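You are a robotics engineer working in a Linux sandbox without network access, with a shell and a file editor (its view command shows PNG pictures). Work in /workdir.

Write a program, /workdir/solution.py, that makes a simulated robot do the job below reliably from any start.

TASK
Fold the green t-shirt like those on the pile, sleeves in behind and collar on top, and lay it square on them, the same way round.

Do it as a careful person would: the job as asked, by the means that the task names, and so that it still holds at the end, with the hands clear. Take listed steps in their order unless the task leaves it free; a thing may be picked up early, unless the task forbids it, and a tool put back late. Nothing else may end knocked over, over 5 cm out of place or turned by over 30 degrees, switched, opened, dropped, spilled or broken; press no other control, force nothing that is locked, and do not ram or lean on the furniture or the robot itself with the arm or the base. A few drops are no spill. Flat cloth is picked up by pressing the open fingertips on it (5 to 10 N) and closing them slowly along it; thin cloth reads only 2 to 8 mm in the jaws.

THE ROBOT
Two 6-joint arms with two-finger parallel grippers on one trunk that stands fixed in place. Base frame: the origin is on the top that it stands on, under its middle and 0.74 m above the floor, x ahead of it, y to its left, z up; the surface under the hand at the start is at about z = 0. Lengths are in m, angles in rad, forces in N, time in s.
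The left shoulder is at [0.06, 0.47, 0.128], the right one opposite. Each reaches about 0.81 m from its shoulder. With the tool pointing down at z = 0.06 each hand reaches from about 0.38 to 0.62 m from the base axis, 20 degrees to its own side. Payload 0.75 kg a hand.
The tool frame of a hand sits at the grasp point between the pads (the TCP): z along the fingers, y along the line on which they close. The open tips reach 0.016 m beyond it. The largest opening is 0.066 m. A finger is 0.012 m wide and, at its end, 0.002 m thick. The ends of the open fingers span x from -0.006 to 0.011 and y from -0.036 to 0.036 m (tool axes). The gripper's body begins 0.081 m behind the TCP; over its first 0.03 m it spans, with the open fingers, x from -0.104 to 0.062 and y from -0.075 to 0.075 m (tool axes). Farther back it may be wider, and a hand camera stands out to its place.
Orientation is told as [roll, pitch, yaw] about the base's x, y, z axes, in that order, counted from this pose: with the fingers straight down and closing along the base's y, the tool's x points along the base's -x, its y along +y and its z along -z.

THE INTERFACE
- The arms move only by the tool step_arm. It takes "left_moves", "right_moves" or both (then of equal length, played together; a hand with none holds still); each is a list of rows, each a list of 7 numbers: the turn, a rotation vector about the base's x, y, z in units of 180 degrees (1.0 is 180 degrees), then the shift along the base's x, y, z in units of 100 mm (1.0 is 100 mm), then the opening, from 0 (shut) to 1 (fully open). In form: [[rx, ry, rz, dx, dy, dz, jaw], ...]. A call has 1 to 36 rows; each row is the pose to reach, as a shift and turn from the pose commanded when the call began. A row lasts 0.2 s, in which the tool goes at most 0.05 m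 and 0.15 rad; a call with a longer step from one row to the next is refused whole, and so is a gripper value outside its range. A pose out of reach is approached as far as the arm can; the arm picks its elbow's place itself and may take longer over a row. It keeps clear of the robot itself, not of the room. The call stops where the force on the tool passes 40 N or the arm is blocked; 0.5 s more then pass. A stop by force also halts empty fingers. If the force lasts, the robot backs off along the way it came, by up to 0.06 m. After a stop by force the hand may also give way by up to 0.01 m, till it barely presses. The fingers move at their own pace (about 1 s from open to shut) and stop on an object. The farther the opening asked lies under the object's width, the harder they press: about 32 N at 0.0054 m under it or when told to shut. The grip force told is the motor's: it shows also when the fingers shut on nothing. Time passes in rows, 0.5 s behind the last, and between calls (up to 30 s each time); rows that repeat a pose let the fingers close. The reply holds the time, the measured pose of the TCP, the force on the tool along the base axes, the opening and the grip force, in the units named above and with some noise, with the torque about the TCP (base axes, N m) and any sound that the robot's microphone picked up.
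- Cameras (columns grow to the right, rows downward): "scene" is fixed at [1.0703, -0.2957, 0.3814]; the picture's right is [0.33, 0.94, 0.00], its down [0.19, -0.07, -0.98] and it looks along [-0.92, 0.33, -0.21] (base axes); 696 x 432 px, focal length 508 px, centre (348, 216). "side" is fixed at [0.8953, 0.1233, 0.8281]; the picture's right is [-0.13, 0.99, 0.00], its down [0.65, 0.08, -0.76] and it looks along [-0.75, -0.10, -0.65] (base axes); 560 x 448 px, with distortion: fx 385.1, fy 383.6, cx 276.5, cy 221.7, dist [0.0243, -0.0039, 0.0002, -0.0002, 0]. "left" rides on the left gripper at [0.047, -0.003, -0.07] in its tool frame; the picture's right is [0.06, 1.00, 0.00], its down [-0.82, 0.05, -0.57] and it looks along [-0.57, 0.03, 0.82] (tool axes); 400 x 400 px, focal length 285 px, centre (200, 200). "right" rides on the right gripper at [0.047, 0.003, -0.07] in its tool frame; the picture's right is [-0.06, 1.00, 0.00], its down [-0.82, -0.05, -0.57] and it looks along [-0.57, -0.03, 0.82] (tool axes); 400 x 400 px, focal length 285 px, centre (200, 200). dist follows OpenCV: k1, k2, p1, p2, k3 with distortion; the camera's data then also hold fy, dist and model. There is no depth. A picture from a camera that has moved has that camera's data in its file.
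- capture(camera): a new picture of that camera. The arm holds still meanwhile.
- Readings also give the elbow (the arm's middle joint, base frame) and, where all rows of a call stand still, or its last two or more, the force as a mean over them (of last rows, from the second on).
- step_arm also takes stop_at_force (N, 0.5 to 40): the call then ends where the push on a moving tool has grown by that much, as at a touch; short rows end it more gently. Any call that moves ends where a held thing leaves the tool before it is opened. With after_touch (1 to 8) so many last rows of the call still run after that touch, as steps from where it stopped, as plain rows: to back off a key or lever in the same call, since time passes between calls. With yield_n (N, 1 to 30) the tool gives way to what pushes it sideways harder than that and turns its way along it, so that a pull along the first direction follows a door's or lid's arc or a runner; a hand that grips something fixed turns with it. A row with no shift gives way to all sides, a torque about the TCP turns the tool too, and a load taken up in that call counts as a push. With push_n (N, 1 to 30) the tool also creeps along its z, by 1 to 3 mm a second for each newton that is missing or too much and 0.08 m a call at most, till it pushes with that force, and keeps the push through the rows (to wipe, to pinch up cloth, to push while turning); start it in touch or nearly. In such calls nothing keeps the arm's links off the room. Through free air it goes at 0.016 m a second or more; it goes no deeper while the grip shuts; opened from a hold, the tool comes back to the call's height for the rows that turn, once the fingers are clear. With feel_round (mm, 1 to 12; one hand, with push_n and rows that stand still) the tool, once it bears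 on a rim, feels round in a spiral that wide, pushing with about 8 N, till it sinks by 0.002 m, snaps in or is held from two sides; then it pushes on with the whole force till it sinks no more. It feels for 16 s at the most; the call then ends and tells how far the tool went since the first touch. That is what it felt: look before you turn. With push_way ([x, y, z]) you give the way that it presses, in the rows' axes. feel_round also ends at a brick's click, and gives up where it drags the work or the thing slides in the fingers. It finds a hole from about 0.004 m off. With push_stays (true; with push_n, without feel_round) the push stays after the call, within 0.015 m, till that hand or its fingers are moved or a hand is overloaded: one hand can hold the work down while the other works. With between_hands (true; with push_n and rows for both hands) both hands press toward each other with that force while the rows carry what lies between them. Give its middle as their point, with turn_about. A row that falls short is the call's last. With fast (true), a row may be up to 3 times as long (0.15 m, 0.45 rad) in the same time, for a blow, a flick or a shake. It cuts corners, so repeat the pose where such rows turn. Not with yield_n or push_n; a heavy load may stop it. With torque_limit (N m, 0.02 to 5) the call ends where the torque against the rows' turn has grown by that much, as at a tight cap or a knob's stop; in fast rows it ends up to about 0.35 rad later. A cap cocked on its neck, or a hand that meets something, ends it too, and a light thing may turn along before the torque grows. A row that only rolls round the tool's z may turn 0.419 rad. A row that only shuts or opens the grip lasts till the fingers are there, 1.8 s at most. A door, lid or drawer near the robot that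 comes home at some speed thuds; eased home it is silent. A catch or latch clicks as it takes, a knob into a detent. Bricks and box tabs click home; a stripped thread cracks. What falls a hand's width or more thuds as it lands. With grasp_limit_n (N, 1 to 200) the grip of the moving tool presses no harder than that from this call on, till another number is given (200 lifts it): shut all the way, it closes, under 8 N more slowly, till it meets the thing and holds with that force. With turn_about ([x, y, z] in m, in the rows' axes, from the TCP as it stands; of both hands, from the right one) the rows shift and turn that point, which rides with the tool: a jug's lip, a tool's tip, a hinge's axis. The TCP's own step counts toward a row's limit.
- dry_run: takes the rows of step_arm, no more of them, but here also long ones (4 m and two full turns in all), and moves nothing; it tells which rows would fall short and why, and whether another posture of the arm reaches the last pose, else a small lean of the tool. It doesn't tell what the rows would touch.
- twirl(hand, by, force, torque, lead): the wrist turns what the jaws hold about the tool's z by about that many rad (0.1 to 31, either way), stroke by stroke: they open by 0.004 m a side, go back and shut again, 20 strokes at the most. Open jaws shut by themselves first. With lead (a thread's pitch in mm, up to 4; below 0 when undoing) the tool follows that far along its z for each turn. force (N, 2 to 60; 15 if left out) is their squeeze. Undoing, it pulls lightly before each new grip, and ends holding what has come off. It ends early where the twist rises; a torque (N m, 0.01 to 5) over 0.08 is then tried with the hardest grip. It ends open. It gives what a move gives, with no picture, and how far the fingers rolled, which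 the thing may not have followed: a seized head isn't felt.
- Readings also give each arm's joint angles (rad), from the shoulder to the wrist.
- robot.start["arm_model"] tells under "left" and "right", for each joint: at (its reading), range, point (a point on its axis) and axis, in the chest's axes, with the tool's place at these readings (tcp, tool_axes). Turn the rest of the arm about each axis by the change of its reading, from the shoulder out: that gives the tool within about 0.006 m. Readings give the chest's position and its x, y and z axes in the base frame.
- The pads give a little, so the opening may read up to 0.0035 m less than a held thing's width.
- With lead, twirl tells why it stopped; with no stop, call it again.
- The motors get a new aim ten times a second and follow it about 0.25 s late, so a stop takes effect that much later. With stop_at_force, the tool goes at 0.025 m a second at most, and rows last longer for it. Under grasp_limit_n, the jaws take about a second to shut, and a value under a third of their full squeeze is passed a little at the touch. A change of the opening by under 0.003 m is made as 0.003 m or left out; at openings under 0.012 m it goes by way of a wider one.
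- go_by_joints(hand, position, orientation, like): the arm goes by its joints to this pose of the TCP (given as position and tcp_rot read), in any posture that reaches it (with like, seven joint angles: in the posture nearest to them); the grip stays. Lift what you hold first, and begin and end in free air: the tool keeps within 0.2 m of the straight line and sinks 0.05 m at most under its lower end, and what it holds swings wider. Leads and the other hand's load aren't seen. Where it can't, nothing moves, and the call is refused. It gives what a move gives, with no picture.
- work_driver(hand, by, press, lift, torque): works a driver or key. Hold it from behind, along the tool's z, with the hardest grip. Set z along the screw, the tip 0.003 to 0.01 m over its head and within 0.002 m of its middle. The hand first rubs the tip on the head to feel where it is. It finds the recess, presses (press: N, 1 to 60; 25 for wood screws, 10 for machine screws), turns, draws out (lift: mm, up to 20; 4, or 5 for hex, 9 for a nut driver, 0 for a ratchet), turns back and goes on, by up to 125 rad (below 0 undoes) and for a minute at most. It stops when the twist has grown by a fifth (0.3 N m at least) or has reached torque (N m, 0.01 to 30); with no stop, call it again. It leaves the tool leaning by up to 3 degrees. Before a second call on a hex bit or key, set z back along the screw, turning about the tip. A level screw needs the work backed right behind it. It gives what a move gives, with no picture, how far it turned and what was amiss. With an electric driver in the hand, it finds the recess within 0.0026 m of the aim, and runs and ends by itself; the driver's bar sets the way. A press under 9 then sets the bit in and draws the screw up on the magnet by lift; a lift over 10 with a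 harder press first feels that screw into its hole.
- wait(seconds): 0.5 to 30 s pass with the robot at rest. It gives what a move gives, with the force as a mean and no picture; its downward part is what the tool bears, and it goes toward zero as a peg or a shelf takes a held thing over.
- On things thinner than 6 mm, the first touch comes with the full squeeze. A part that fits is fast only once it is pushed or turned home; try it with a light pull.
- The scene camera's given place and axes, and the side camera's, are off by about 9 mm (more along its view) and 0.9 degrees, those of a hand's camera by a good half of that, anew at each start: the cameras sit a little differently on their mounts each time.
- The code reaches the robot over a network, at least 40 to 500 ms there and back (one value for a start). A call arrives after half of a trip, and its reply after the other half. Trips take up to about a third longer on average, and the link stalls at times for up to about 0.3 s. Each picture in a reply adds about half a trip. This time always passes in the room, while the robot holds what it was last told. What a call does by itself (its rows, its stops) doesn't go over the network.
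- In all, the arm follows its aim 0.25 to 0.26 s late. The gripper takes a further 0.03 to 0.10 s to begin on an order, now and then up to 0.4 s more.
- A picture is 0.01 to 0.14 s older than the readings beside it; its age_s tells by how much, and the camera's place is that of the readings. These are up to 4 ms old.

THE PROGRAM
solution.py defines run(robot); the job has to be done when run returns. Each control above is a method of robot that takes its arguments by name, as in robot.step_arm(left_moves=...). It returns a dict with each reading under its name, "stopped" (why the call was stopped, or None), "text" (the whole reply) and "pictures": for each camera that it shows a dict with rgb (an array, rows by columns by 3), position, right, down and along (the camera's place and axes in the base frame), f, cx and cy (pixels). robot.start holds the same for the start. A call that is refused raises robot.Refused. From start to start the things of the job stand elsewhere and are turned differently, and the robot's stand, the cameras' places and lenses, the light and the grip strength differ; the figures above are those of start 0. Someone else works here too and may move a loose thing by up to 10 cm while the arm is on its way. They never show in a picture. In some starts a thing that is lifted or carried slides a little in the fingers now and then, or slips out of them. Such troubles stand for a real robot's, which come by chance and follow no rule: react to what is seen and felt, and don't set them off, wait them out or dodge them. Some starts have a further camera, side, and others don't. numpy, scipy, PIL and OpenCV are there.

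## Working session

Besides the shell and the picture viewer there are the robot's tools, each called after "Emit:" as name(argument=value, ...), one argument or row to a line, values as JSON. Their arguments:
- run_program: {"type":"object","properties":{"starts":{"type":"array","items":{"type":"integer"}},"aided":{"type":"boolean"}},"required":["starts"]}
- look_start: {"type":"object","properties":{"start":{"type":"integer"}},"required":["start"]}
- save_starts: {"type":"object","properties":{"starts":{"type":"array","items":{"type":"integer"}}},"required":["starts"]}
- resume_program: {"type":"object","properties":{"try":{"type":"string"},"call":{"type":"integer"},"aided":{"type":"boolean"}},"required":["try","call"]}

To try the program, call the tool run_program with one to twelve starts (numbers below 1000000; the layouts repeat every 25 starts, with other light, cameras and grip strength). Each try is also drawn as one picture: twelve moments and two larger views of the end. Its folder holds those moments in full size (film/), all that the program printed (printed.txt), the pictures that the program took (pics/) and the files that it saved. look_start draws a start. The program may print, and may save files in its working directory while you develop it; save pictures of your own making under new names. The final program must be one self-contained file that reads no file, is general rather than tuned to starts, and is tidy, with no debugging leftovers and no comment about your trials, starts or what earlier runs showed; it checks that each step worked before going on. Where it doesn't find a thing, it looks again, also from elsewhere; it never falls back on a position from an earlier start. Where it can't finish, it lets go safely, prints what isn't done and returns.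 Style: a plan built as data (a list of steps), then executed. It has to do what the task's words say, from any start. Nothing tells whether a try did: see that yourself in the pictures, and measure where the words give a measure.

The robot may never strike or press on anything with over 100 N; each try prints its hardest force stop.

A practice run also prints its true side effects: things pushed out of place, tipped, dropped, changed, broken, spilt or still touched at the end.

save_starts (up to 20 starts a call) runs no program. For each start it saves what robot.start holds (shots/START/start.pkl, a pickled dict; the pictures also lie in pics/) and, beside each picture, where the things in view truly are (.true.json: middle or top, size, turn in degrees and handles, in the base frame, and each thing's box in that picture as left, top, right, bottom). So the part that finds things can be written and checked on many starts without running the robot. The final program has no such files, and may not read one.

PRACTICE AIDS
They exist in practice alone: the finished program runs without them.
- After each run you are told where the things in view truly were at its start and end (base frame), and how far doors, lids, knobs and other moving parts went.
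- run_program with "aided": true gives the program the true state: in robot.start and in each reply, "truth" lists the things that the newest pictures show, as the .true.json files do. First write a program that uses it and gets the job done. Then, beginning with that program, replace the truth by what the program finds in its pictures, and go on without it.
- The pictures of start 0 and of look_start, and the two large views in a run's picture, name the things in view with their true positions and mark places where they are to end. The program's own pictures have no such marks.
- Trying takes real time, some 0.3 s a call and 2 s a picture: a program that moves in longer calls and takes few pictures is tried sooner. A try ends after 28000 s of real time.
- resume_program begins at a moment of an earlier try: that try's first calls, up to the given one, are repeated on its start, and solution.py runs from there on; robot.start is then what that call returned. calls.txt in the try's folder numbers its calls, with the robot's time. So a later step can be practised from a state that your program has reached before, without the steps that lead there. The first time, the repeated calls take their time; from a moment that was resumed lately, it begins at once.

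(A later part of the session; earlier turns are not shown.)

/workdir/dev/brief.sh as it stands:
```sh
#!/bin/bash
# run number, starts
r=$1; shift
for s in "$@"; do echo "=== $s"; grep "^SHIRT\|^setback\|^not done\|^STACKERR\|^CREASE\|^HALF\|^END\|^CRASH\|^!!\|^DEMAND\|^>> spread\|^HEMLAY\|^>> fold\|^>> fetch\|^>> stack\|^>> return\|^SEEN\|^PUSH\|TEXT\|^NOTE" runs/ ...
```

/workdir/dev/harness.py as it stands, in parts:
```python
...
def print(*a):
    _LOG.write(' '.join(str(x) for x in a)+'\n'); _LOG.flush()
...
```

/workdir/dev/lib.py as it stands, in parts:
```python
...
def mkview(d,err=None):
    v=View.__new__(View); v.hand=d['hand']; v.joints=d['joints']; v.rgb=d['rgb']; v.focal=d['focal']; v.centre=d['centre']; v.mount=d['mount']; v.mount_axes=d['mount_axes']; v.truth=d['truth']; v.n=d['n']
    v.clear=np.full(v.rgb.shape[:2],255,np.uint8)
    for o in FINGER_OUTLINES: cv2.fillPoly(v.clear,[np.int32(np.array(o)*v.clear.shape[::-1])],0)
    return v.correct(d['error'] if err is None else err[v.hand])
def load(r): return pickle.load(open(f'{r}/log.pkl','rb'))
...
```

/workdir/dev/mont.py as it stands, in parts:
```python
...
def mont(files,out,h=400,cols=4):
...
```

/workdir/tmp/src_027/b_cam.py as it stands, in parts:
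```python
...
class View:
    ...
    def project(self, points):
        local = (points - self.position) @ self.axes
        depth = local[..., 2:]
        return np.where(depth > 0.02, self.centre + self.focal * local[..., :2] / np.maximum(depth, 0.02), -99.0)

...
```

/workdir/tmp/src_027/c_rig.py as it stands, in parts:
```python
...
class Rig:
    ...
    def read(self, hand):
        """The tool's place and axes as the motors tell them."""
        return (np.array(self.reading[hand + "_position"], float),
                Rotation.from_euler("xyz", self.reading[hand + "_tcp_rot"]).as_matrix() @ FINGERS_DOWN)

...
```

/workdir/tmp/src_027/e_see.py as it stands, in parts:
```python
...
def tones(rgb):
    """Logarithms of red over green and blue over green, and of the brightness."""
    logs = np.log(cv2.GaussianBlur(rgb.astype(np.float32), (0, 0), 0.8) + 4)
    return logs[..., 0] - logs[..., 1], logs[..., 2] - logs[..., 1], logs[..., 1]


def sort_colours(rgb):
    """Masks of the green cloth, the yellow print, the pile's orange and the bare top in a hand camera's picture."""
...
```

View /workdir/tmp/a1.jpg

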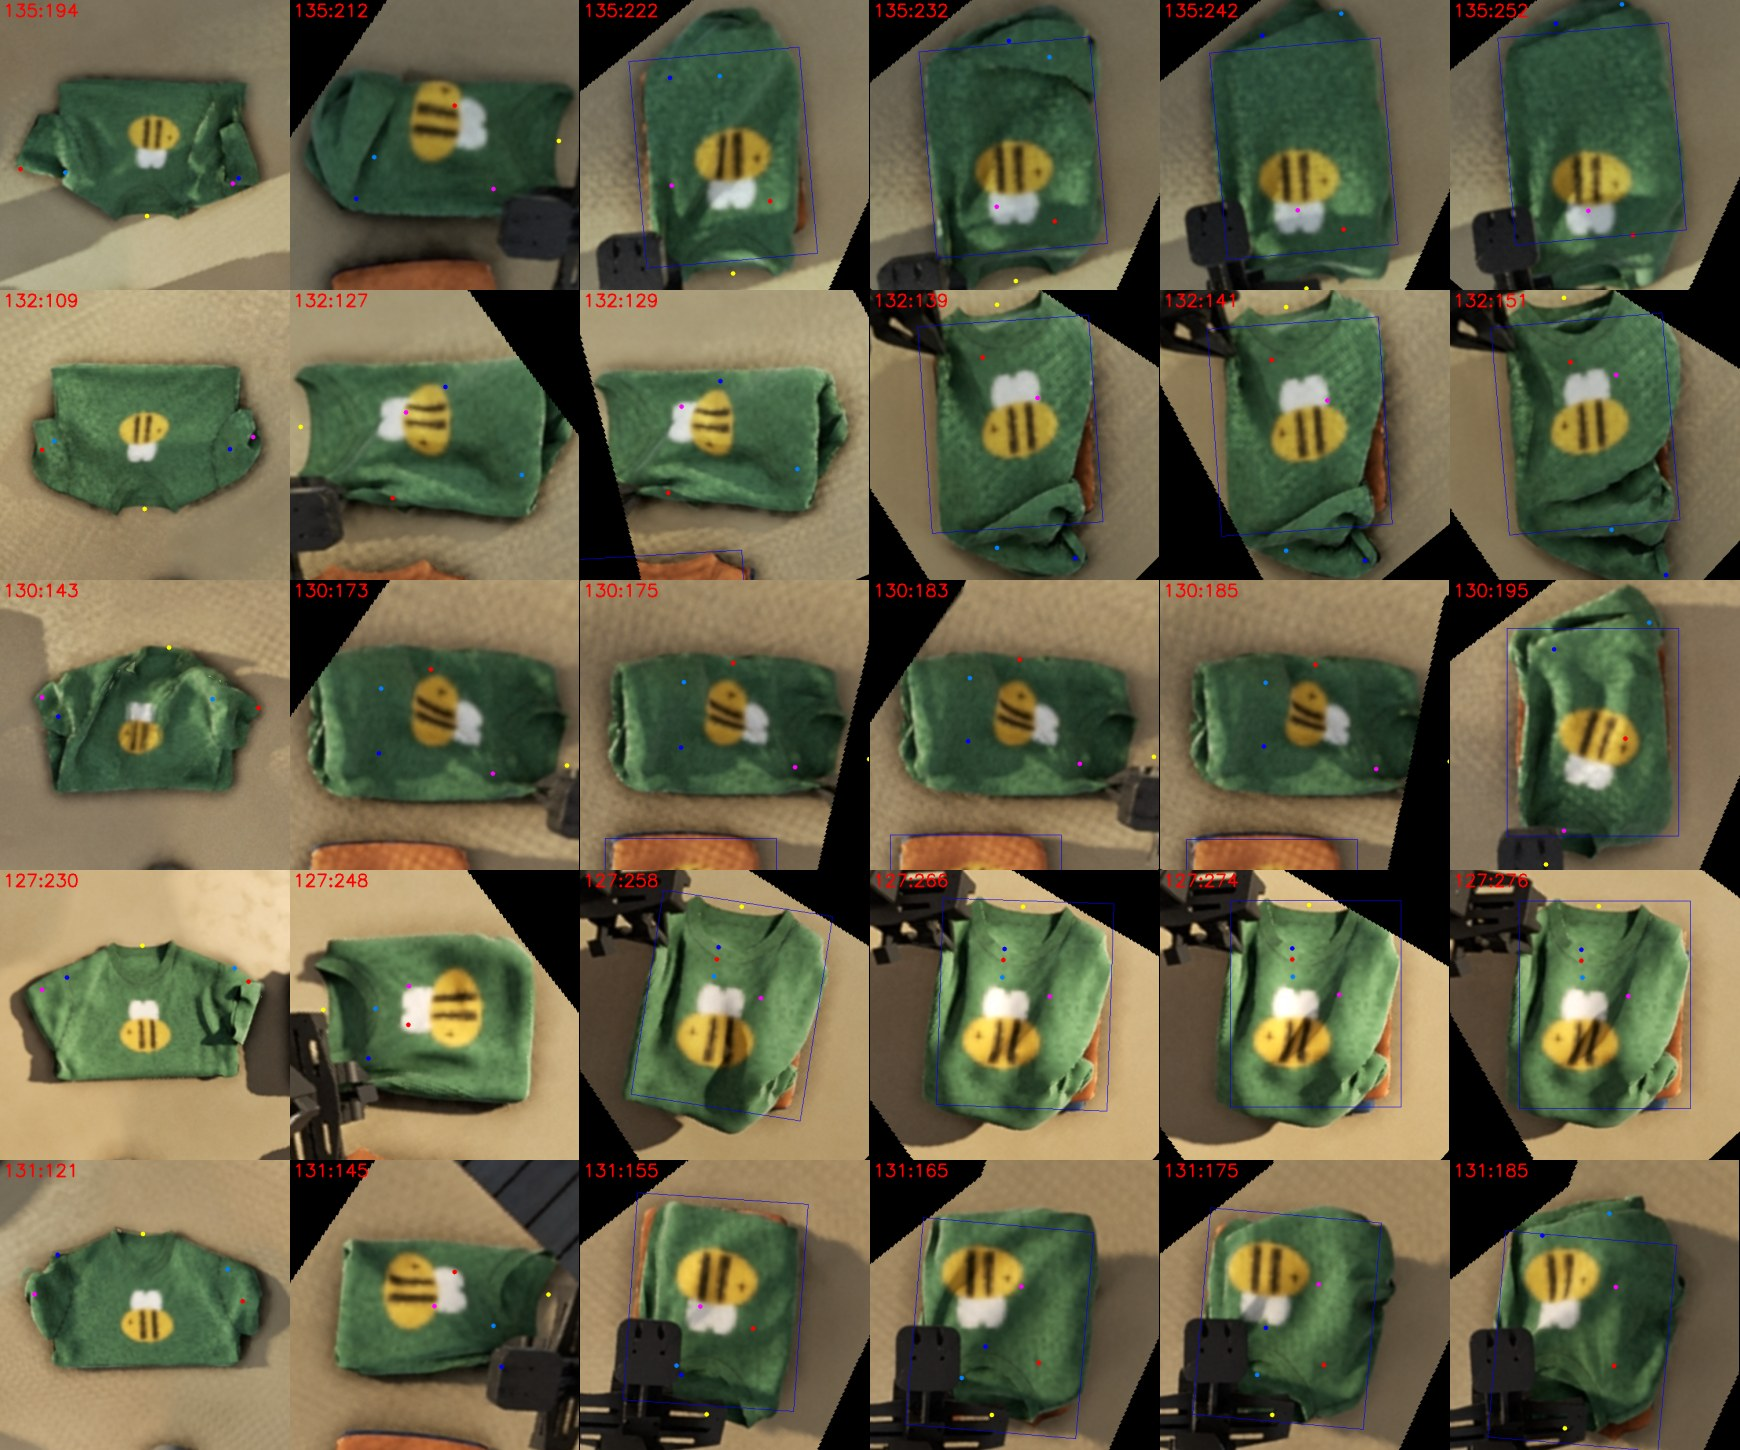

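View /workdir/tmp/a2.jpg

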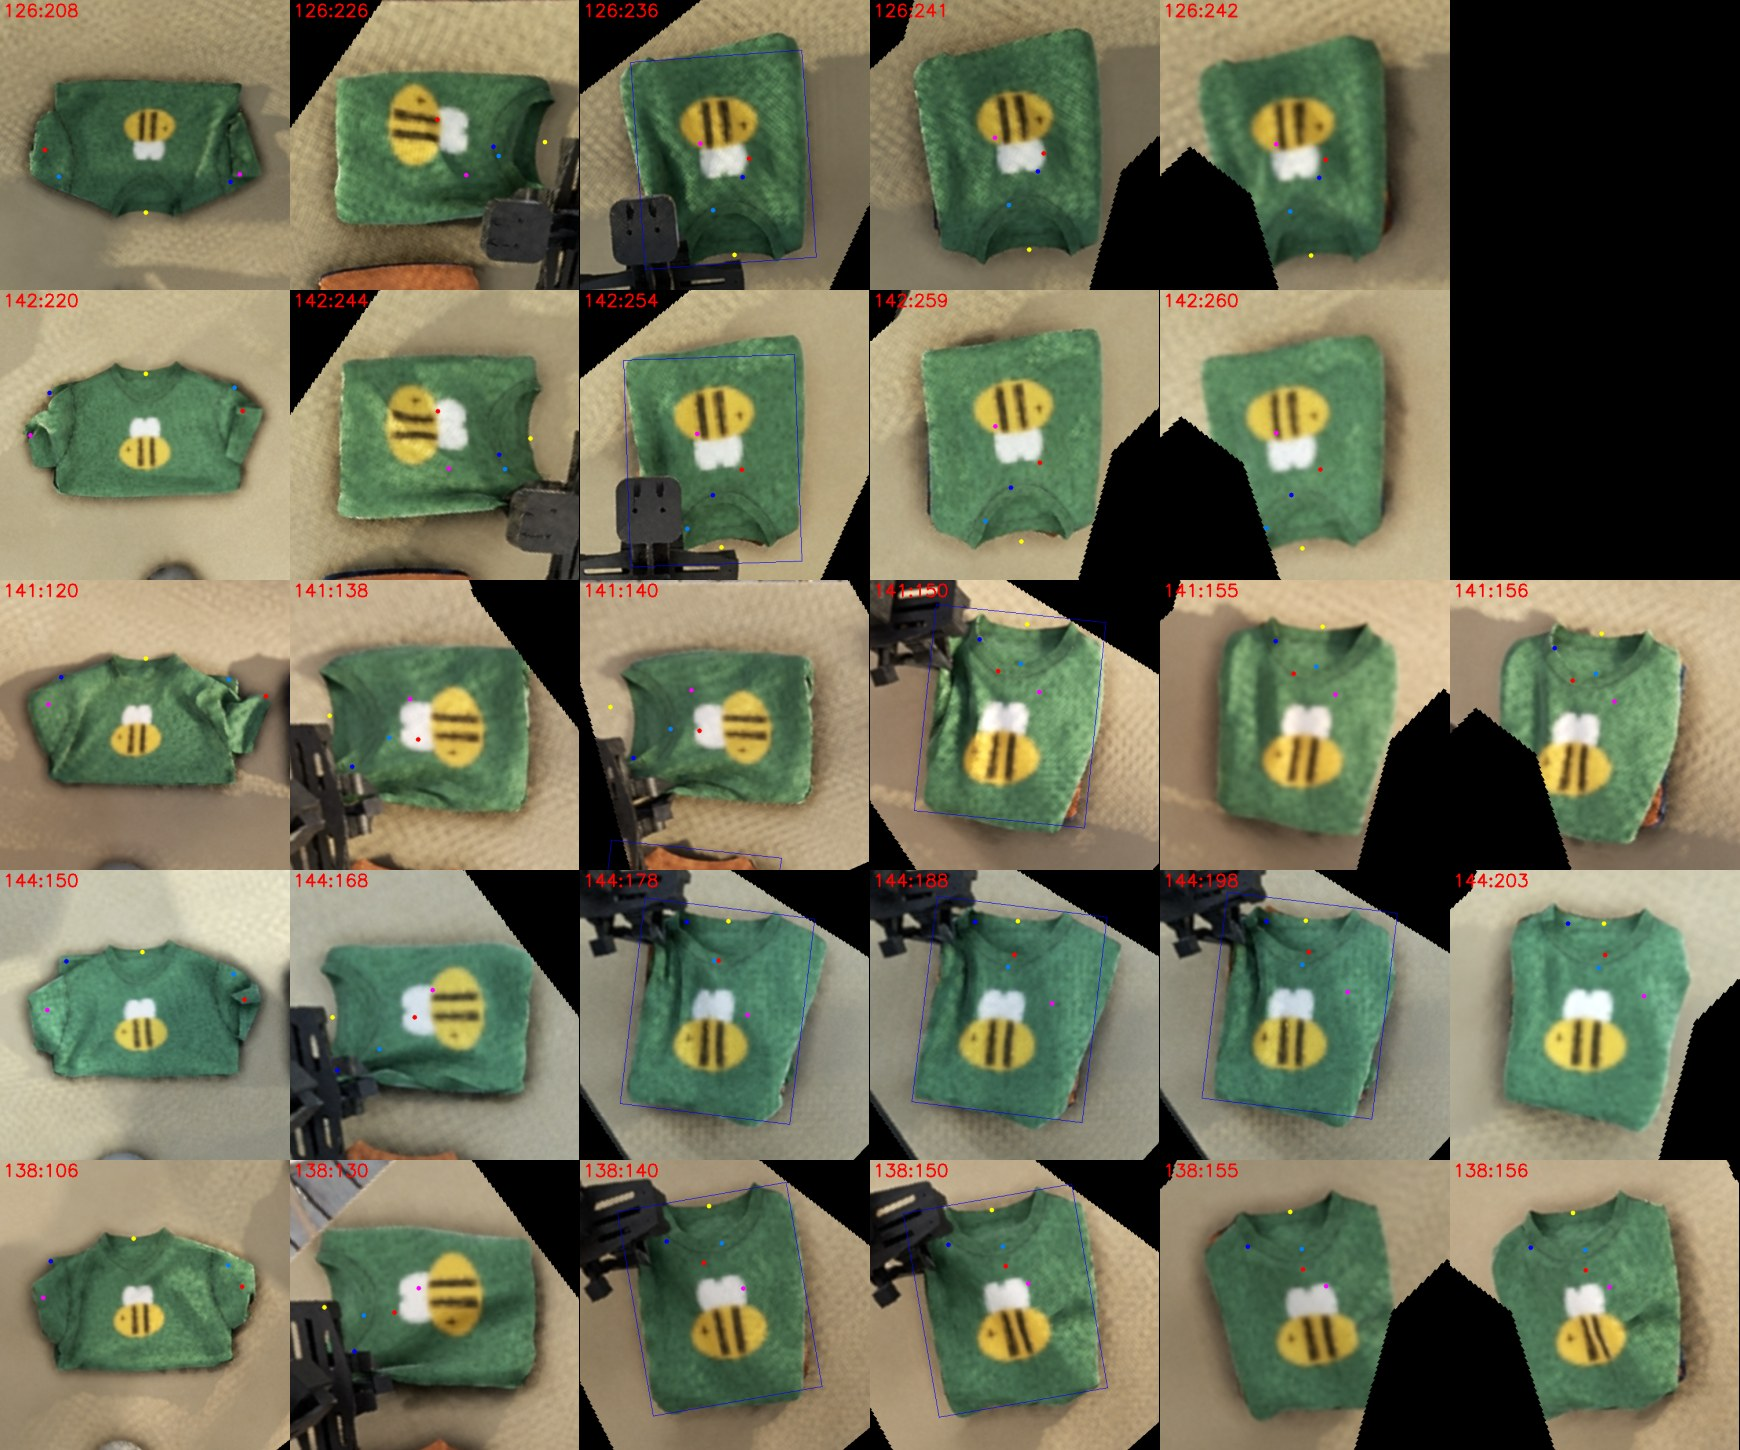

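```bash
cd /workdir && cat dev/t34.py dev/lib.py; python dev/t34.py 27; dev/brief.sh 27 127 131 | grep -v "^>> spread\|^HEMLAY"
```

```text
exec(open('/workdir/dev/lib.py').read())
for r in map(int,sys.argv[1:]):
  for d in runs(r):
    D=load(d); V=D['views']; L=open(d+'/log.txt').read().split('\n'); last=None; prev=None
    for l in L:
        if l.startswith('SHIRT'): prev,last=last,int(re.findall(r'#(\d+)',l)[0])
        if l.startswith('HALF'):
            vs=[mkview(v) for v in V if prev-1<=v['n']<=prev]
            if len(vs)<2: continue
            f=Footprint(vs); lay=flat_layout(f); b=within(lay.place,f.emblem.mean(0)); t=[x for x in vs[-1].truth if 'green' in x['name']][0]
            Lh=float(l.split()[2]); bh=float(re.findall(r'bee \[\s*(\S+)',l)[0])
            print(stno(d),'flat L %.3f bee'%lay.length,b,'area %.4f'%f.emblem_area,'neck',within(lay.place,np.array(t['neck'][:2])),'| half L',Lh,'bee',bh,'fold-bee %.3f pred %.3f'%(Lh+bh,0.22+b[0]))
import pickle,glob,sys,json,re,os
for f in sorted(glob.glob('/workdir/src/[a-y]_*.py')): exec(open(f).read())
sys.path.insert(0,'/workdir/dev'); from mont import mont
np.set_printoptions(precision=3,suppress=True,linewidth=220)
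def mkview(d,err=None):
    v=View.__new__(View); v.hand=d['hand']; v.joints=d['joints']; v.rgb=d['rgb']; v.focal=d['focal']; v.centre=d['centre']; v.mount=d['mount']; v.mount_axes=d['mount_axes']; v.truth=d['truth']; v.n=d['n']
    v.clear=np.full(v.rgb.shape[:2],255,np.uint8)
    for o in FINGER_OUTLINES: cv2.fillPoly(v.clear,[np.int32(np.array(o)*v.clear.shape[::-1])],0)
    return v.correct(d['error'] if err is None else err[v.hand])
def load(r): return pickle.load(open(f'{r}/log.pkl','rb'))
def runs(n): return sorted(glob.glob(f'/workdir/runs/{n:03d}_*'),key=lambda r:int(re.findall(r'start(\d+)',r)[0]))
def stno(r): return int(re.findall(r'start(\d+)',r)[0])
PILES={0:(0.307,0.483,91),1:(0.307,0.483,91),2:(0.293,-0.383,-89),3:(0.307,0.483,91),4:(0.407,0.483,91),5:(0.407,0.483,91),6:(0.559,0.407,46),7:(0.343,-0.433,-89),9:(0.559,0.407,46),11:(0.407,0.483,91),13:(0.549,-0.417,-44),15:(0.549,-0.417,-44),22:(0.549,-0.417,-44),24:(0.559,0.407,46)}
def rect(x,y,a,w=0.189,l=0.229):
    return np.array([[-w,-l],[w,-l],[w,l],[-w,l]])/2@rot_z(math.radians(a))[:2,:2].T+[x,y]
def ortho(V,G=None,z=0.005,truth=True,flip=True):
    G=G or Grid((0.0,-0.42),(0.76,0.42),0.0015)
    acc=np.zeros(G.shape+(3,)); w=np.zeros(G.shape)
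    for v in V:
        c,s=G.warp(v,z); d=cv2.distanceTransform(np.uint8(s),cv2.DIST_L2,3).clip(0,60)**4
        d=d*np.where(c.max(-1)<25,0.01,1)
        acc+=c*d[...,None]; w+=d
    im=(acc/np.maximum(w,1e-9)[...,None]).astype(np.uint8)[...,::-1].copy()
    t=[x for x in (V[-1].truth or []) if 'green' in x['name']]
    if t and truth:
        for k,p in enumerate(t[0]['own_corners']+[t[0]['neck']]):
            cv2.circle(im,np.int32(G.pixels(p[:2])),4,[(255,0,0),(255,128,0),(0,0,255),(255,0,255),(0,255,255)][k],-1)
    return im,G
def show(im): return cv2.rotate(im[::-1],cv2.ROTATE_90_COUNTERCLOCKWISE).copy()  # x up, y left
126 flat L 0.366 bee [-0.114  0.014] area 0.0036 neck [-0.005  0.006] | half L 0.254 bee -0.151 fold-bee 0.103 pred 0.106
126 flat L 0.411 bee [-0.157  0.004] area 0.0034 neck [-0.005 -0.002] | half L 0.228 bee -0.154 fold-bee 0.074 pred 0.063
127 flat L 0.404 bee [-0.157 -0.004] area 0.0032 neck [ 0.003 -0.001] | half L 0.226 bee -0.154 fold-bee 0.072 pred 0.063
130 flat L 0.378 bee [-0.14  -0.016] area 0.0024 neck [ 0.005 -0.074] | half L 0.232 bee -0.141 fold-bee 0.091 pred 0.080
130 flat L 0.373 bee [-0.142 -0.013] area 0.0035 neck [-0.005 -0.001] | half L 0.227 bee -0.15 fold-bee 0.077 pred 0.078
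131 flat L 0.426 bee [-0.159 -0.011] area 0.0037 neck [-0.    -0.004] | half L 0.228 bee -0.158 fold-bee 0.070 pred 0.061
132 flat L 0.370 bee [-0.11   0.001] area 0.0017 neck [-0.015  0.007] | half L 0.247 bee -0.14 fold-bee 0.107 pred 0.110
132 flat L 0.368 bee [-0.134  0.003] area 0.0033 neck [-0.006  0.011] | half L 0.215 bee -0.141 fold-bee 0.074 pred 0.086
135 flat L 0.382 bee [-0.118  0.015] area 0.0031 neck [ 0.003 -0.006] | half L 0.231 bee -0.143 fold-bee 0.088 pred 0.102
138 flat L 0.380 bee [-0.14   0.004] area 0.0035 neck [-0.003  0.001] | half L 0.232 bee -0.149 fold-bee 0.083 pred 0.080
141 flat L 0.376 bee [-0.14  0.02] area 0.0031 neck [-0.    -0.004] | half L 0.216 bee -0.141 fold-bee 0.075 pred 0.080
142 flat L 0.384 bee [-0.147  0.007] area 0.0032 neck [-0.011  0.004] | half L 0.22 bee -0.147 fold-bee 0.073 pred 0.073
144 flat L 0.371 bee [-0.14   0.005] area 0.0034 neck [-0.008  0.002] | half L 0.224 bee -0.151 fold-bee 0.073 pred 0.080
=== 127
SEEN [ 0.285 -0.379  0.022] area 0.0364
SHIRT #46 t=59.6 area 0.033 bee 0.0001 misfit 0.335 L 0.161 up 0.48 edges [0.116 0.136 0.    0.    0.    0.   ] open False face 0
SHIRT #98 t=174.7 area 0.095 bee 0.0000 misfit 0.169 L 0.241 up -2.99 edges [0.125 0.255 0.152 0.172 0.    0.   ] open False face 0
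SHIRT #112 t=207.8 area 0.098 bee 0.0000 misfit 0.163 L 0.393 up -1.76 edges [0.132 0.1   0.112 0.124 0.136 0.139] open False face -1
SHIRT #128 t=243.5 area 0.071 bee 0.0000 misfit 0.164 L 0.183 up -2.77 edges [0.142 0.25  0.004 0.088 0.    0.   ] open False face 0
SHIRT #158 t=301.2 area 0.067 bee 0.0000 misfit 0.213 L 0.308 up -2.04 edges [0.148 0.055 0.151 0.11  0.    0.142] open False face 0
SHIRT #173 t=335.3 area 0.081 bee 0.0000 misfit 0.061 L 0.257 up 2.94 edges [0.196 0.134 0.147 0.15  0.    0.   ] open False face 0
SHIRT #184 t=366.7 area 0.112 bee 0.0000 misfit 0.060 L 0.373 up -0.12 edges [0.195 0.174 0.145 0.148 0.141 0.146] open True face -1
SHIRT #195 t=392.6 area 0.098 bee 0.0025 misfit 0.079 L 0.356 up 1.80 edges [0.131 0.191 0.151 0.159 0.154 0.146] open False face 1
SHIRT #207 t=425.0 area 0.133 bee 0.0033 misfit 0.025 L 0.409 up 1.47 edges [0.176 0.242 0.145 0.167 0.144 0.16 ] open True face 1
SHIRT #219 t=461.1 area 0.124 bee 0.0032 misfit 0.047 L 0.404 up 0.11 edges [0.182 0.178 0.153 0.148 0.154 0.145] open True face 1
>> fold_in_half
SHIRT #219 t=461.1 area 0.124 bee 0.0032 misfit 0.047 L 0.404 up 0.11 edges [0.182 0.178 0.153 0.148 0.154 0.145] open True face 1
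CREASE gaps 0.0037 0.0043 width 0.275 spin -0.11 
>> fold_sides
SHIRT #230 t=489.8 area 0.074 bee 0.0033 misfit 0.131 L 0.224 up 0.04 edges [0.192 0.194 0.153 0.153 0.    0.   ] open False face 1
HALF L 0.226 [ 0.422 -0.031  0.044] edges [0.16  0.156 0.201 0.201] top [-0.018 -0.02 ] bee [-0.154  0.001]
CREASE gaps 0.0047 0.0053 width 0.158 spin 1.59 
>> fetch_pile
SEEN [ 0.283 -0.382  0.074] area 0.0366
PUSH right lean 0.27 [ 0.286 -0.516] [ 0.28  -0.058]
SEEN [ 0.316  0.036 -0.143] area 0.0359
>> stack
CREASE gaps 0.0043 0.0059 width 0.166 spin -1.66 
STACKERR False 0.014 [  2.   2.   4.   9.   6.   6.   5. -11.] bee [-0.035  0.009] beyond 0.017
!! pinch_crease Miss('the fingers shut on nothing')
!! stack Trouble('the shirt does not lie square on the pile')
setback in 'lay the shirt on the pile': the shirt does not lie square on the pile
SHIRT #292 t=605.7 area 0.041 bee 0.0022 misfit 0.253 L 0.173 up -1.71 edges [0.121 0.122 0.    0.    0.    0.   ] open False face 1
SHIRT #302 t=632.7 area 0.028 bee 0.0012 misfit 0.430 L 0.143 up -1.20 edges [0.099 0.107 0.    0.    0.    0.   ] open False face -1
SEEN [0.33  0.015 0.093] area 0.0356
PUSH left lean 0.28 [0.177 0.   ] [0.272 0.009]
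SEEN [0.398 0.017 0.215] area 0.0354
PUSH left lean 0.28 [0.406 0.156] [0.439 0.057]
SEEN [ 0.401 -0.037  0.07 ] area 0.0351
PUSH left lean 0.28 [0.391 0.096] [ 0.401 -0.038]
SEEN [ 0.407 -0.133  0.131] area 0.0350
PUSH right lean 0.04 [0.389 0.005] [ 0.424 -0.263]
SEEN [ 0.436 -0.364  0.183] area 0.0352
PUSH right lean 0.20 [ 0.591 -0.347] [ 0.423 -0.384]
SEEN [ 0.291 -0.381  0.096] area 0.0366
SHIRT #341 t=713.8 area 0.027 bee 0.0009 misfit 0.434 L 0.136 up 1.41 edges [0.093 0.093 0.    0.    0.    0.   ] open False face 1
setback in 'lay the shirt flat, face up': the time is up
not done: lay the shirt flat, face up
not done: fold its lower half behind
not done: fold its sides and sleeves behind
not done: slide the pile between the arms
not done: lay the shirt on the pile
not done: slide the pile back to its place
not done: take the hands clear
END 792.9 4338.6742923259735
=== 131
SEEN [0.554 0.41  2.394] area 0.0366
SHIRT #46 t=59.1 area 0.030 bee 0.0004 misfit 0.386 L 0.140 up -3.03 edges [0.069 0.142 0.    0.    0.    0.   ] open False face 0
SHIRT #86 t=137.4 area 0.093 bee 0.0027 misfit 0.147 L 0.319 up -2.25 edges [0.121 0.12  0.127 0.223 0.14  0.167] open False face 1
SHIRT #98 t=171.1 area 0.132 bee 0.0038 misfit 0.075 L 0.419 up 0.40 edges [0.177 0.253 0.141 0.168 0.144 0.164] open True face 1
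SHIRT #110 t=201.5 area 0.142 bee 0.0037 misfit 0.061 L 0.426 up 0.05 edges [0.194 0.241 0.152 0.171 0.154 0.171] open True face 1
>> fold_in_half
SHIRT #110 t=201.5 area 0.142 bee 0.0037 misfit 0.061 L 0.426 up 0.05 edges [0.194 0.241 0.152 0.171 0.154 0.171] open True face 1
CREASE gaps 0.0035 0.0026 width 0.297 spin -0.03 
>> fold_sides
SHIRT #121 t=230.2 area 0.075 bee 0.0036 misfit 0.165 L 0.200 up -2.78 edges [0.215 0.138 0.057 0.077 0.    0.   ] open False face 1
HALF L 0.228 [0.415 0.05  0.048] edges [0.162 0.165 0.203 0.203] top [-0.022 -0.029] bee [-0.158 -0.003]
CREASE gaps 0.0038 0.0064 width 0.156 spin -1.69 
>> fetch_pile
SEEN [0.555 0.411 2.429] area 0.0364
PUSH left lean -0.04 [0.648 0.518] [0.469 0.312]
SEEN [0.408 0.231 2.498] area 0.0369
PUSH left lean 0.24 [0.464 0.357] [0.31  0.137]
SEEN [0.324 0.035 3.074] area 0.0369
>> stack
CREASE gaps 0.0023 0.0049 width 0.167 spin -1.68 
STACKERR False 0.014 [ 15.  15.  -9. -23. -15. -15. -14. -11.] bee [-0.028 -0.001] beyond 0.018
CREASE gaps 0.002 0.0035 width 0.153 spin 0.06 
STACKERR False 0.016 [-25. -25.   9.  17.  -8.  -8.  -0.   3.] bee [-0.06  -0.026] beyond 0.020
CREASE gaps 0.0017 0.0029 width 0.149 spin -0.01 
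STACKERR False 0.018 [-11. -11.  -9.   5.  -8.  -8.  -1.  12.] bee [-0.051 -0.026] beyond 0.015
CREASE gaps 0.002 0.0026 width 0.138 spin 0.08 
STACKERR False 0.021 [-27. -27.  24.  46.  -3.  -3. -14.  -3.] bee [-0.069 -0.032] beyond 0.046
!! stack Trouble('the shirt does not lie square on the pile')
setback in 'lay the shirt on the pile': the shirt does not lie square on the pile
SHIRT #193 t=401.4 area 0.049 bee 0.0026 misfit 0.188 L 0.184 up -1.72 edges [0.136 0.134 0.    0.    0.    0.   ] open False face 1
SHIRT #203 t=429.1 area 0.038 bee 0.0002 misfit 0.248 L 0.135 up 0.06 edges [0.143 0.126 0.    0.    0.    0.   ] open False face 0
SEEN [0.324 0.045 3.083] area 0.0363
      TEXT ['stopped in row 3 (right hand): the force on the tool passed its limit at 40 N (the readings are from after the stop); the commanded pose is now the me']
PUSH right lean 0.24 [ 0.278 -0.087] [0.292 0.145]
SEEN [0.325 0.045 3.062] area 0.0363
      TEXT ['stopped in row 3 (right hand): the force on the tool passed its limit at 40 N (the readings are from after the stop); the commanded pose is now the me']
PUSH right lean 0.24 [ 0.276 -0.086] [0.296 0.147]
SEEN [0.324 0.045 3.093] area 0.0363
      TEXT ['stopped in row 3 (right hand): the force on the tool passed its limit at 40 N (the readings are from after the stop); the commanded pose is now the me']
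PUSH right lean 0.24 [ 0.28  -0.087] [0.291 0.145]
SEEN [0.324 0.045 3.098] area 0.0364
      TEXT ['stopped in row 3 (right hand): the force on the tool passed its limit at 40 N (the readings are from after the stop); the commanded pose is now the me']
PUSH right lean 0.24 [ 0.281 -0.087] [0.291 0.145]
SEEN [0.325 0.044 3.05 ] area 0.0362
      TEXT ['stopped in row 3 (right hand): the force on the tool passed its limit at 40 N (the readings are from after the stop); the commanded pose is now the me']
PUSH right lean 0.24 [ 0.275 -0.085] [0.298 0.147]
SEEN [0.324 0.045 3.073] area 0.0363
      TEXT ['stopped in row 4 (right hand): the force on the tool passed its limit at 40 N (the readings are from after the stop); the commanded pose is now the me']
PUSH right lean 0.24 [ 0.277 -0.086] [0.294 0.145]
SEEN [0.325 0.045 3.069] area 0.0365
      TEXT ['stopped in row 3 (right hand): the force on the tool passed its limit at 40 N (the readings are from after the stop); the commanded pose is now the me']
PUSH right lean 0.24 [ 0.278 -0.086] [0.296 0.148]
SEEN [0.325 0.046 3.074] area 0.0364
      TEXT ['stopped in row 4 (right hand): the force on the tool passed its limit at 40 N (the readings are from after the stop); the commanded pose is now the me']
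PUSH right lean 0.24 [ 0.278 -0.085] [0.295 0.148]
SEEN [0.325 0.046 3.105] area 0.0362
      TEXT ['stopped in row 3 (right hand): the force on the tool passed its limit at 40 N (the readings are from after the stop); the commanded pose is now the me']
PUSH right lean 0.24 [ 0.283 -0.086] [0.292 0.146]
SEEN [0.325 0.046 3.083] area 0.0362
      TEXT ['stopped in row 3 (right hand): the force on the tool passed its limit at 40 N (the readings are from after the stop); the commanded pose is now the me']
PUSH right lean 0.24 [ 0.28  -0.085] [0.295 0.148]
SEEN [0.325 0.046 3.088] area 0.0363
PUSH right lean 0.24 [ 0.28  -0.086] [0.293 0.146]
SEEN [0.373 0.215 2.543] area 0.0361
PUSH left lean 0.27 [0.288 0.111] [0.466 0.357]
SEEN [0.544 0.419 2.274] area 0.0364
!! clear_lane Trouble('the pile does not go where it is pushed')
setback in 'clear the space between the arms': the pile does not go where it is pushed
SHIRT #323 t=637.0 area 0.032 bee 0.0003 misfit 0.338 L 0.131 up 0.14 edges [0.129 0.112 0.    0.    0.    0.   ] open False face 0
SEEN [0.543 0.42  2.292] area 0.0362
SHIRT #328 t=641.2 area 0.038 bee 0.0001 misfit 0.251 L 0.151 up 0.40 edges [0.131 0.124 0.    0.    0.    0.   ] open False face 0
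!! spread_by_ends Miss('the fingers shut on nothing')
SHIRT #338 t=660.1 area 0.036 bee 0.0003 misfit 0.301 L 0.158 up -0.09 edges [0.125 0.1   0.    0.    0.    0.   ] open False face 0
setback in 'lay the shirt flat, face up': the time is up
not done: lay the shirt flat, face up
not done: fold its lower half behind
not done: fold its sides and sleeves behind
not done: slide the pile between the arms
not done: lay the shirt on the pile
not done: slide the pile back to its place
not done: take the hands clear
END 764.8 4091.6432898044586
```

```bash
cd /workdir && cat > dev/t37.py <<'E'
exec(open('/workdir/dev/lib.py').read())
d=load('/workdir/runs/027_start129'); V=[mkview(v) for v in d['views']]
ims=[]
for k in (1,2,14,16,18,20,22,24,28,29):
    v=V[k]; m=sort_colours(v.rgb); o=v.rgb[...,::-1].copy(); c=np.zeros_like(o)
    for mask,col in zip(m,[(0,200,0),(0,255,255),(0,100,255),(150,150,150)]): c[mask]=col
    ims+=[o,c]
    uv=v.project(np.array([[0.407+dx,0.483+dy,0.04] for dx,dy in ((0.09,0.07),(-0.06,0.07),(0.09,-0.07),(0.2,0))]))
    r,b,l=tones(v.rgb)
    warm = (r > -0.05) & (r < 0.33) & (b < -0.08) & (b > -0.55) & (l > 4.2)
    print(k,v.hand,'table',[round(float(np.median(t[warm])),2) for t in (r,b,l)],warm.sum(),[np.round([r[y,x],b[y,x],l[y,x]],2) for x,y in np.int32(uv) if 0<x<400 and 0<y<400])
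mont(ims,'/workdir/tmp/a.jpg',290,6)
E
python dev/t37.py
```

```text
1 right table [0.12, -0.22, 4.86] 90169 [array([-0.21,  0.41,  2.17], dtype=float32)]
2 left table [nan, nan, nan] 0 []
14 left table [0.09, -0.25, 4.68] 8245 [array([-0.4 ,  0.1 ,  3.45], dtype=float32), array([ 0.13, -0.26,  4.46], dtype=float32), array([-0. ,  0. ,  4.3], dtype=float32), array([-0.34, -0.  ,  5.34], dtype=float32)]
16 left table [0.09, -0.25, 4.63] 17436 [array([ 0.11, -0.21,  4.5 ], dtype=float32), array([ 0.15, -0.23,  4.44], dtype=float32), array([ 0.13, -0.25,  4.58], dtype=float32), array([-0.51,  0.22,  3.32], dtype=float32)]
18 left table [0.09, -0.25, 4.63] 17964 [array([ 0.1 , -0.17,  4.49], dtype=float32), array([ 0.12, -0.2 ,  4.45], dtype=float32), array([ 0.04, -0.25,  4.91], dtype=float32), array([-0.34, -0.01,  5.29], dtype=float32)]
20 left table [0.09, -0.24, 4.61] 16118 [array([-0.08, -0.01,  4.5 ], dtype=float32), array([ 0.12, -0.24,  4.47], dtype=float32), array([ 0.07, -0.18,  4.56], dtype=float32), array([-0.43,  0.26,  2.92], dtype=float32)]
22 left table [0.09, -0.24, 4.61] 21754 [array([ 0.09, -0.17,  4.31], dtype=float32), array([ 0.12, -0.27,  4.62], dtype=float32), array([ 0.08, -0.25,  4.7 ], dtype=float32)]
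24 left table [0.09, -0.24, 4.67] 10013 [array([-0.  , -0.05,  4.39], dtype=float32), array([ 0.14, -0.25,  4.49], dtype=float32), array([-0.31,  0.31,  3.81], dtype=float32), array([-0.35, -0.  ,  5.37], dtype=float32)]
28 left table [0.09, -0.25, 4.63] 8006 [array([-0.49,  0.09,  3.26], dtype=float32), array([ 0.13, -0.22,  4.48], dtype=float32), array([ 0.04, -0.25,  4.94], dtype=float32), array([-0.35,  0.  ,  5.36], dtype=float32)]
29 right table [0.13, -0.26, 5.01] 107736 []
numpy/_core/fromnumeric.py:3860: RuntimeWarning: Mean of empty slice.
  return _methods._mean(a, axis=axis, dtype=dtype,
numpy/_core/_methods.py:144: RuntimeWarning: invalid value encountered in divide
  ret = ret.dtype.type(ret / rcount)
```

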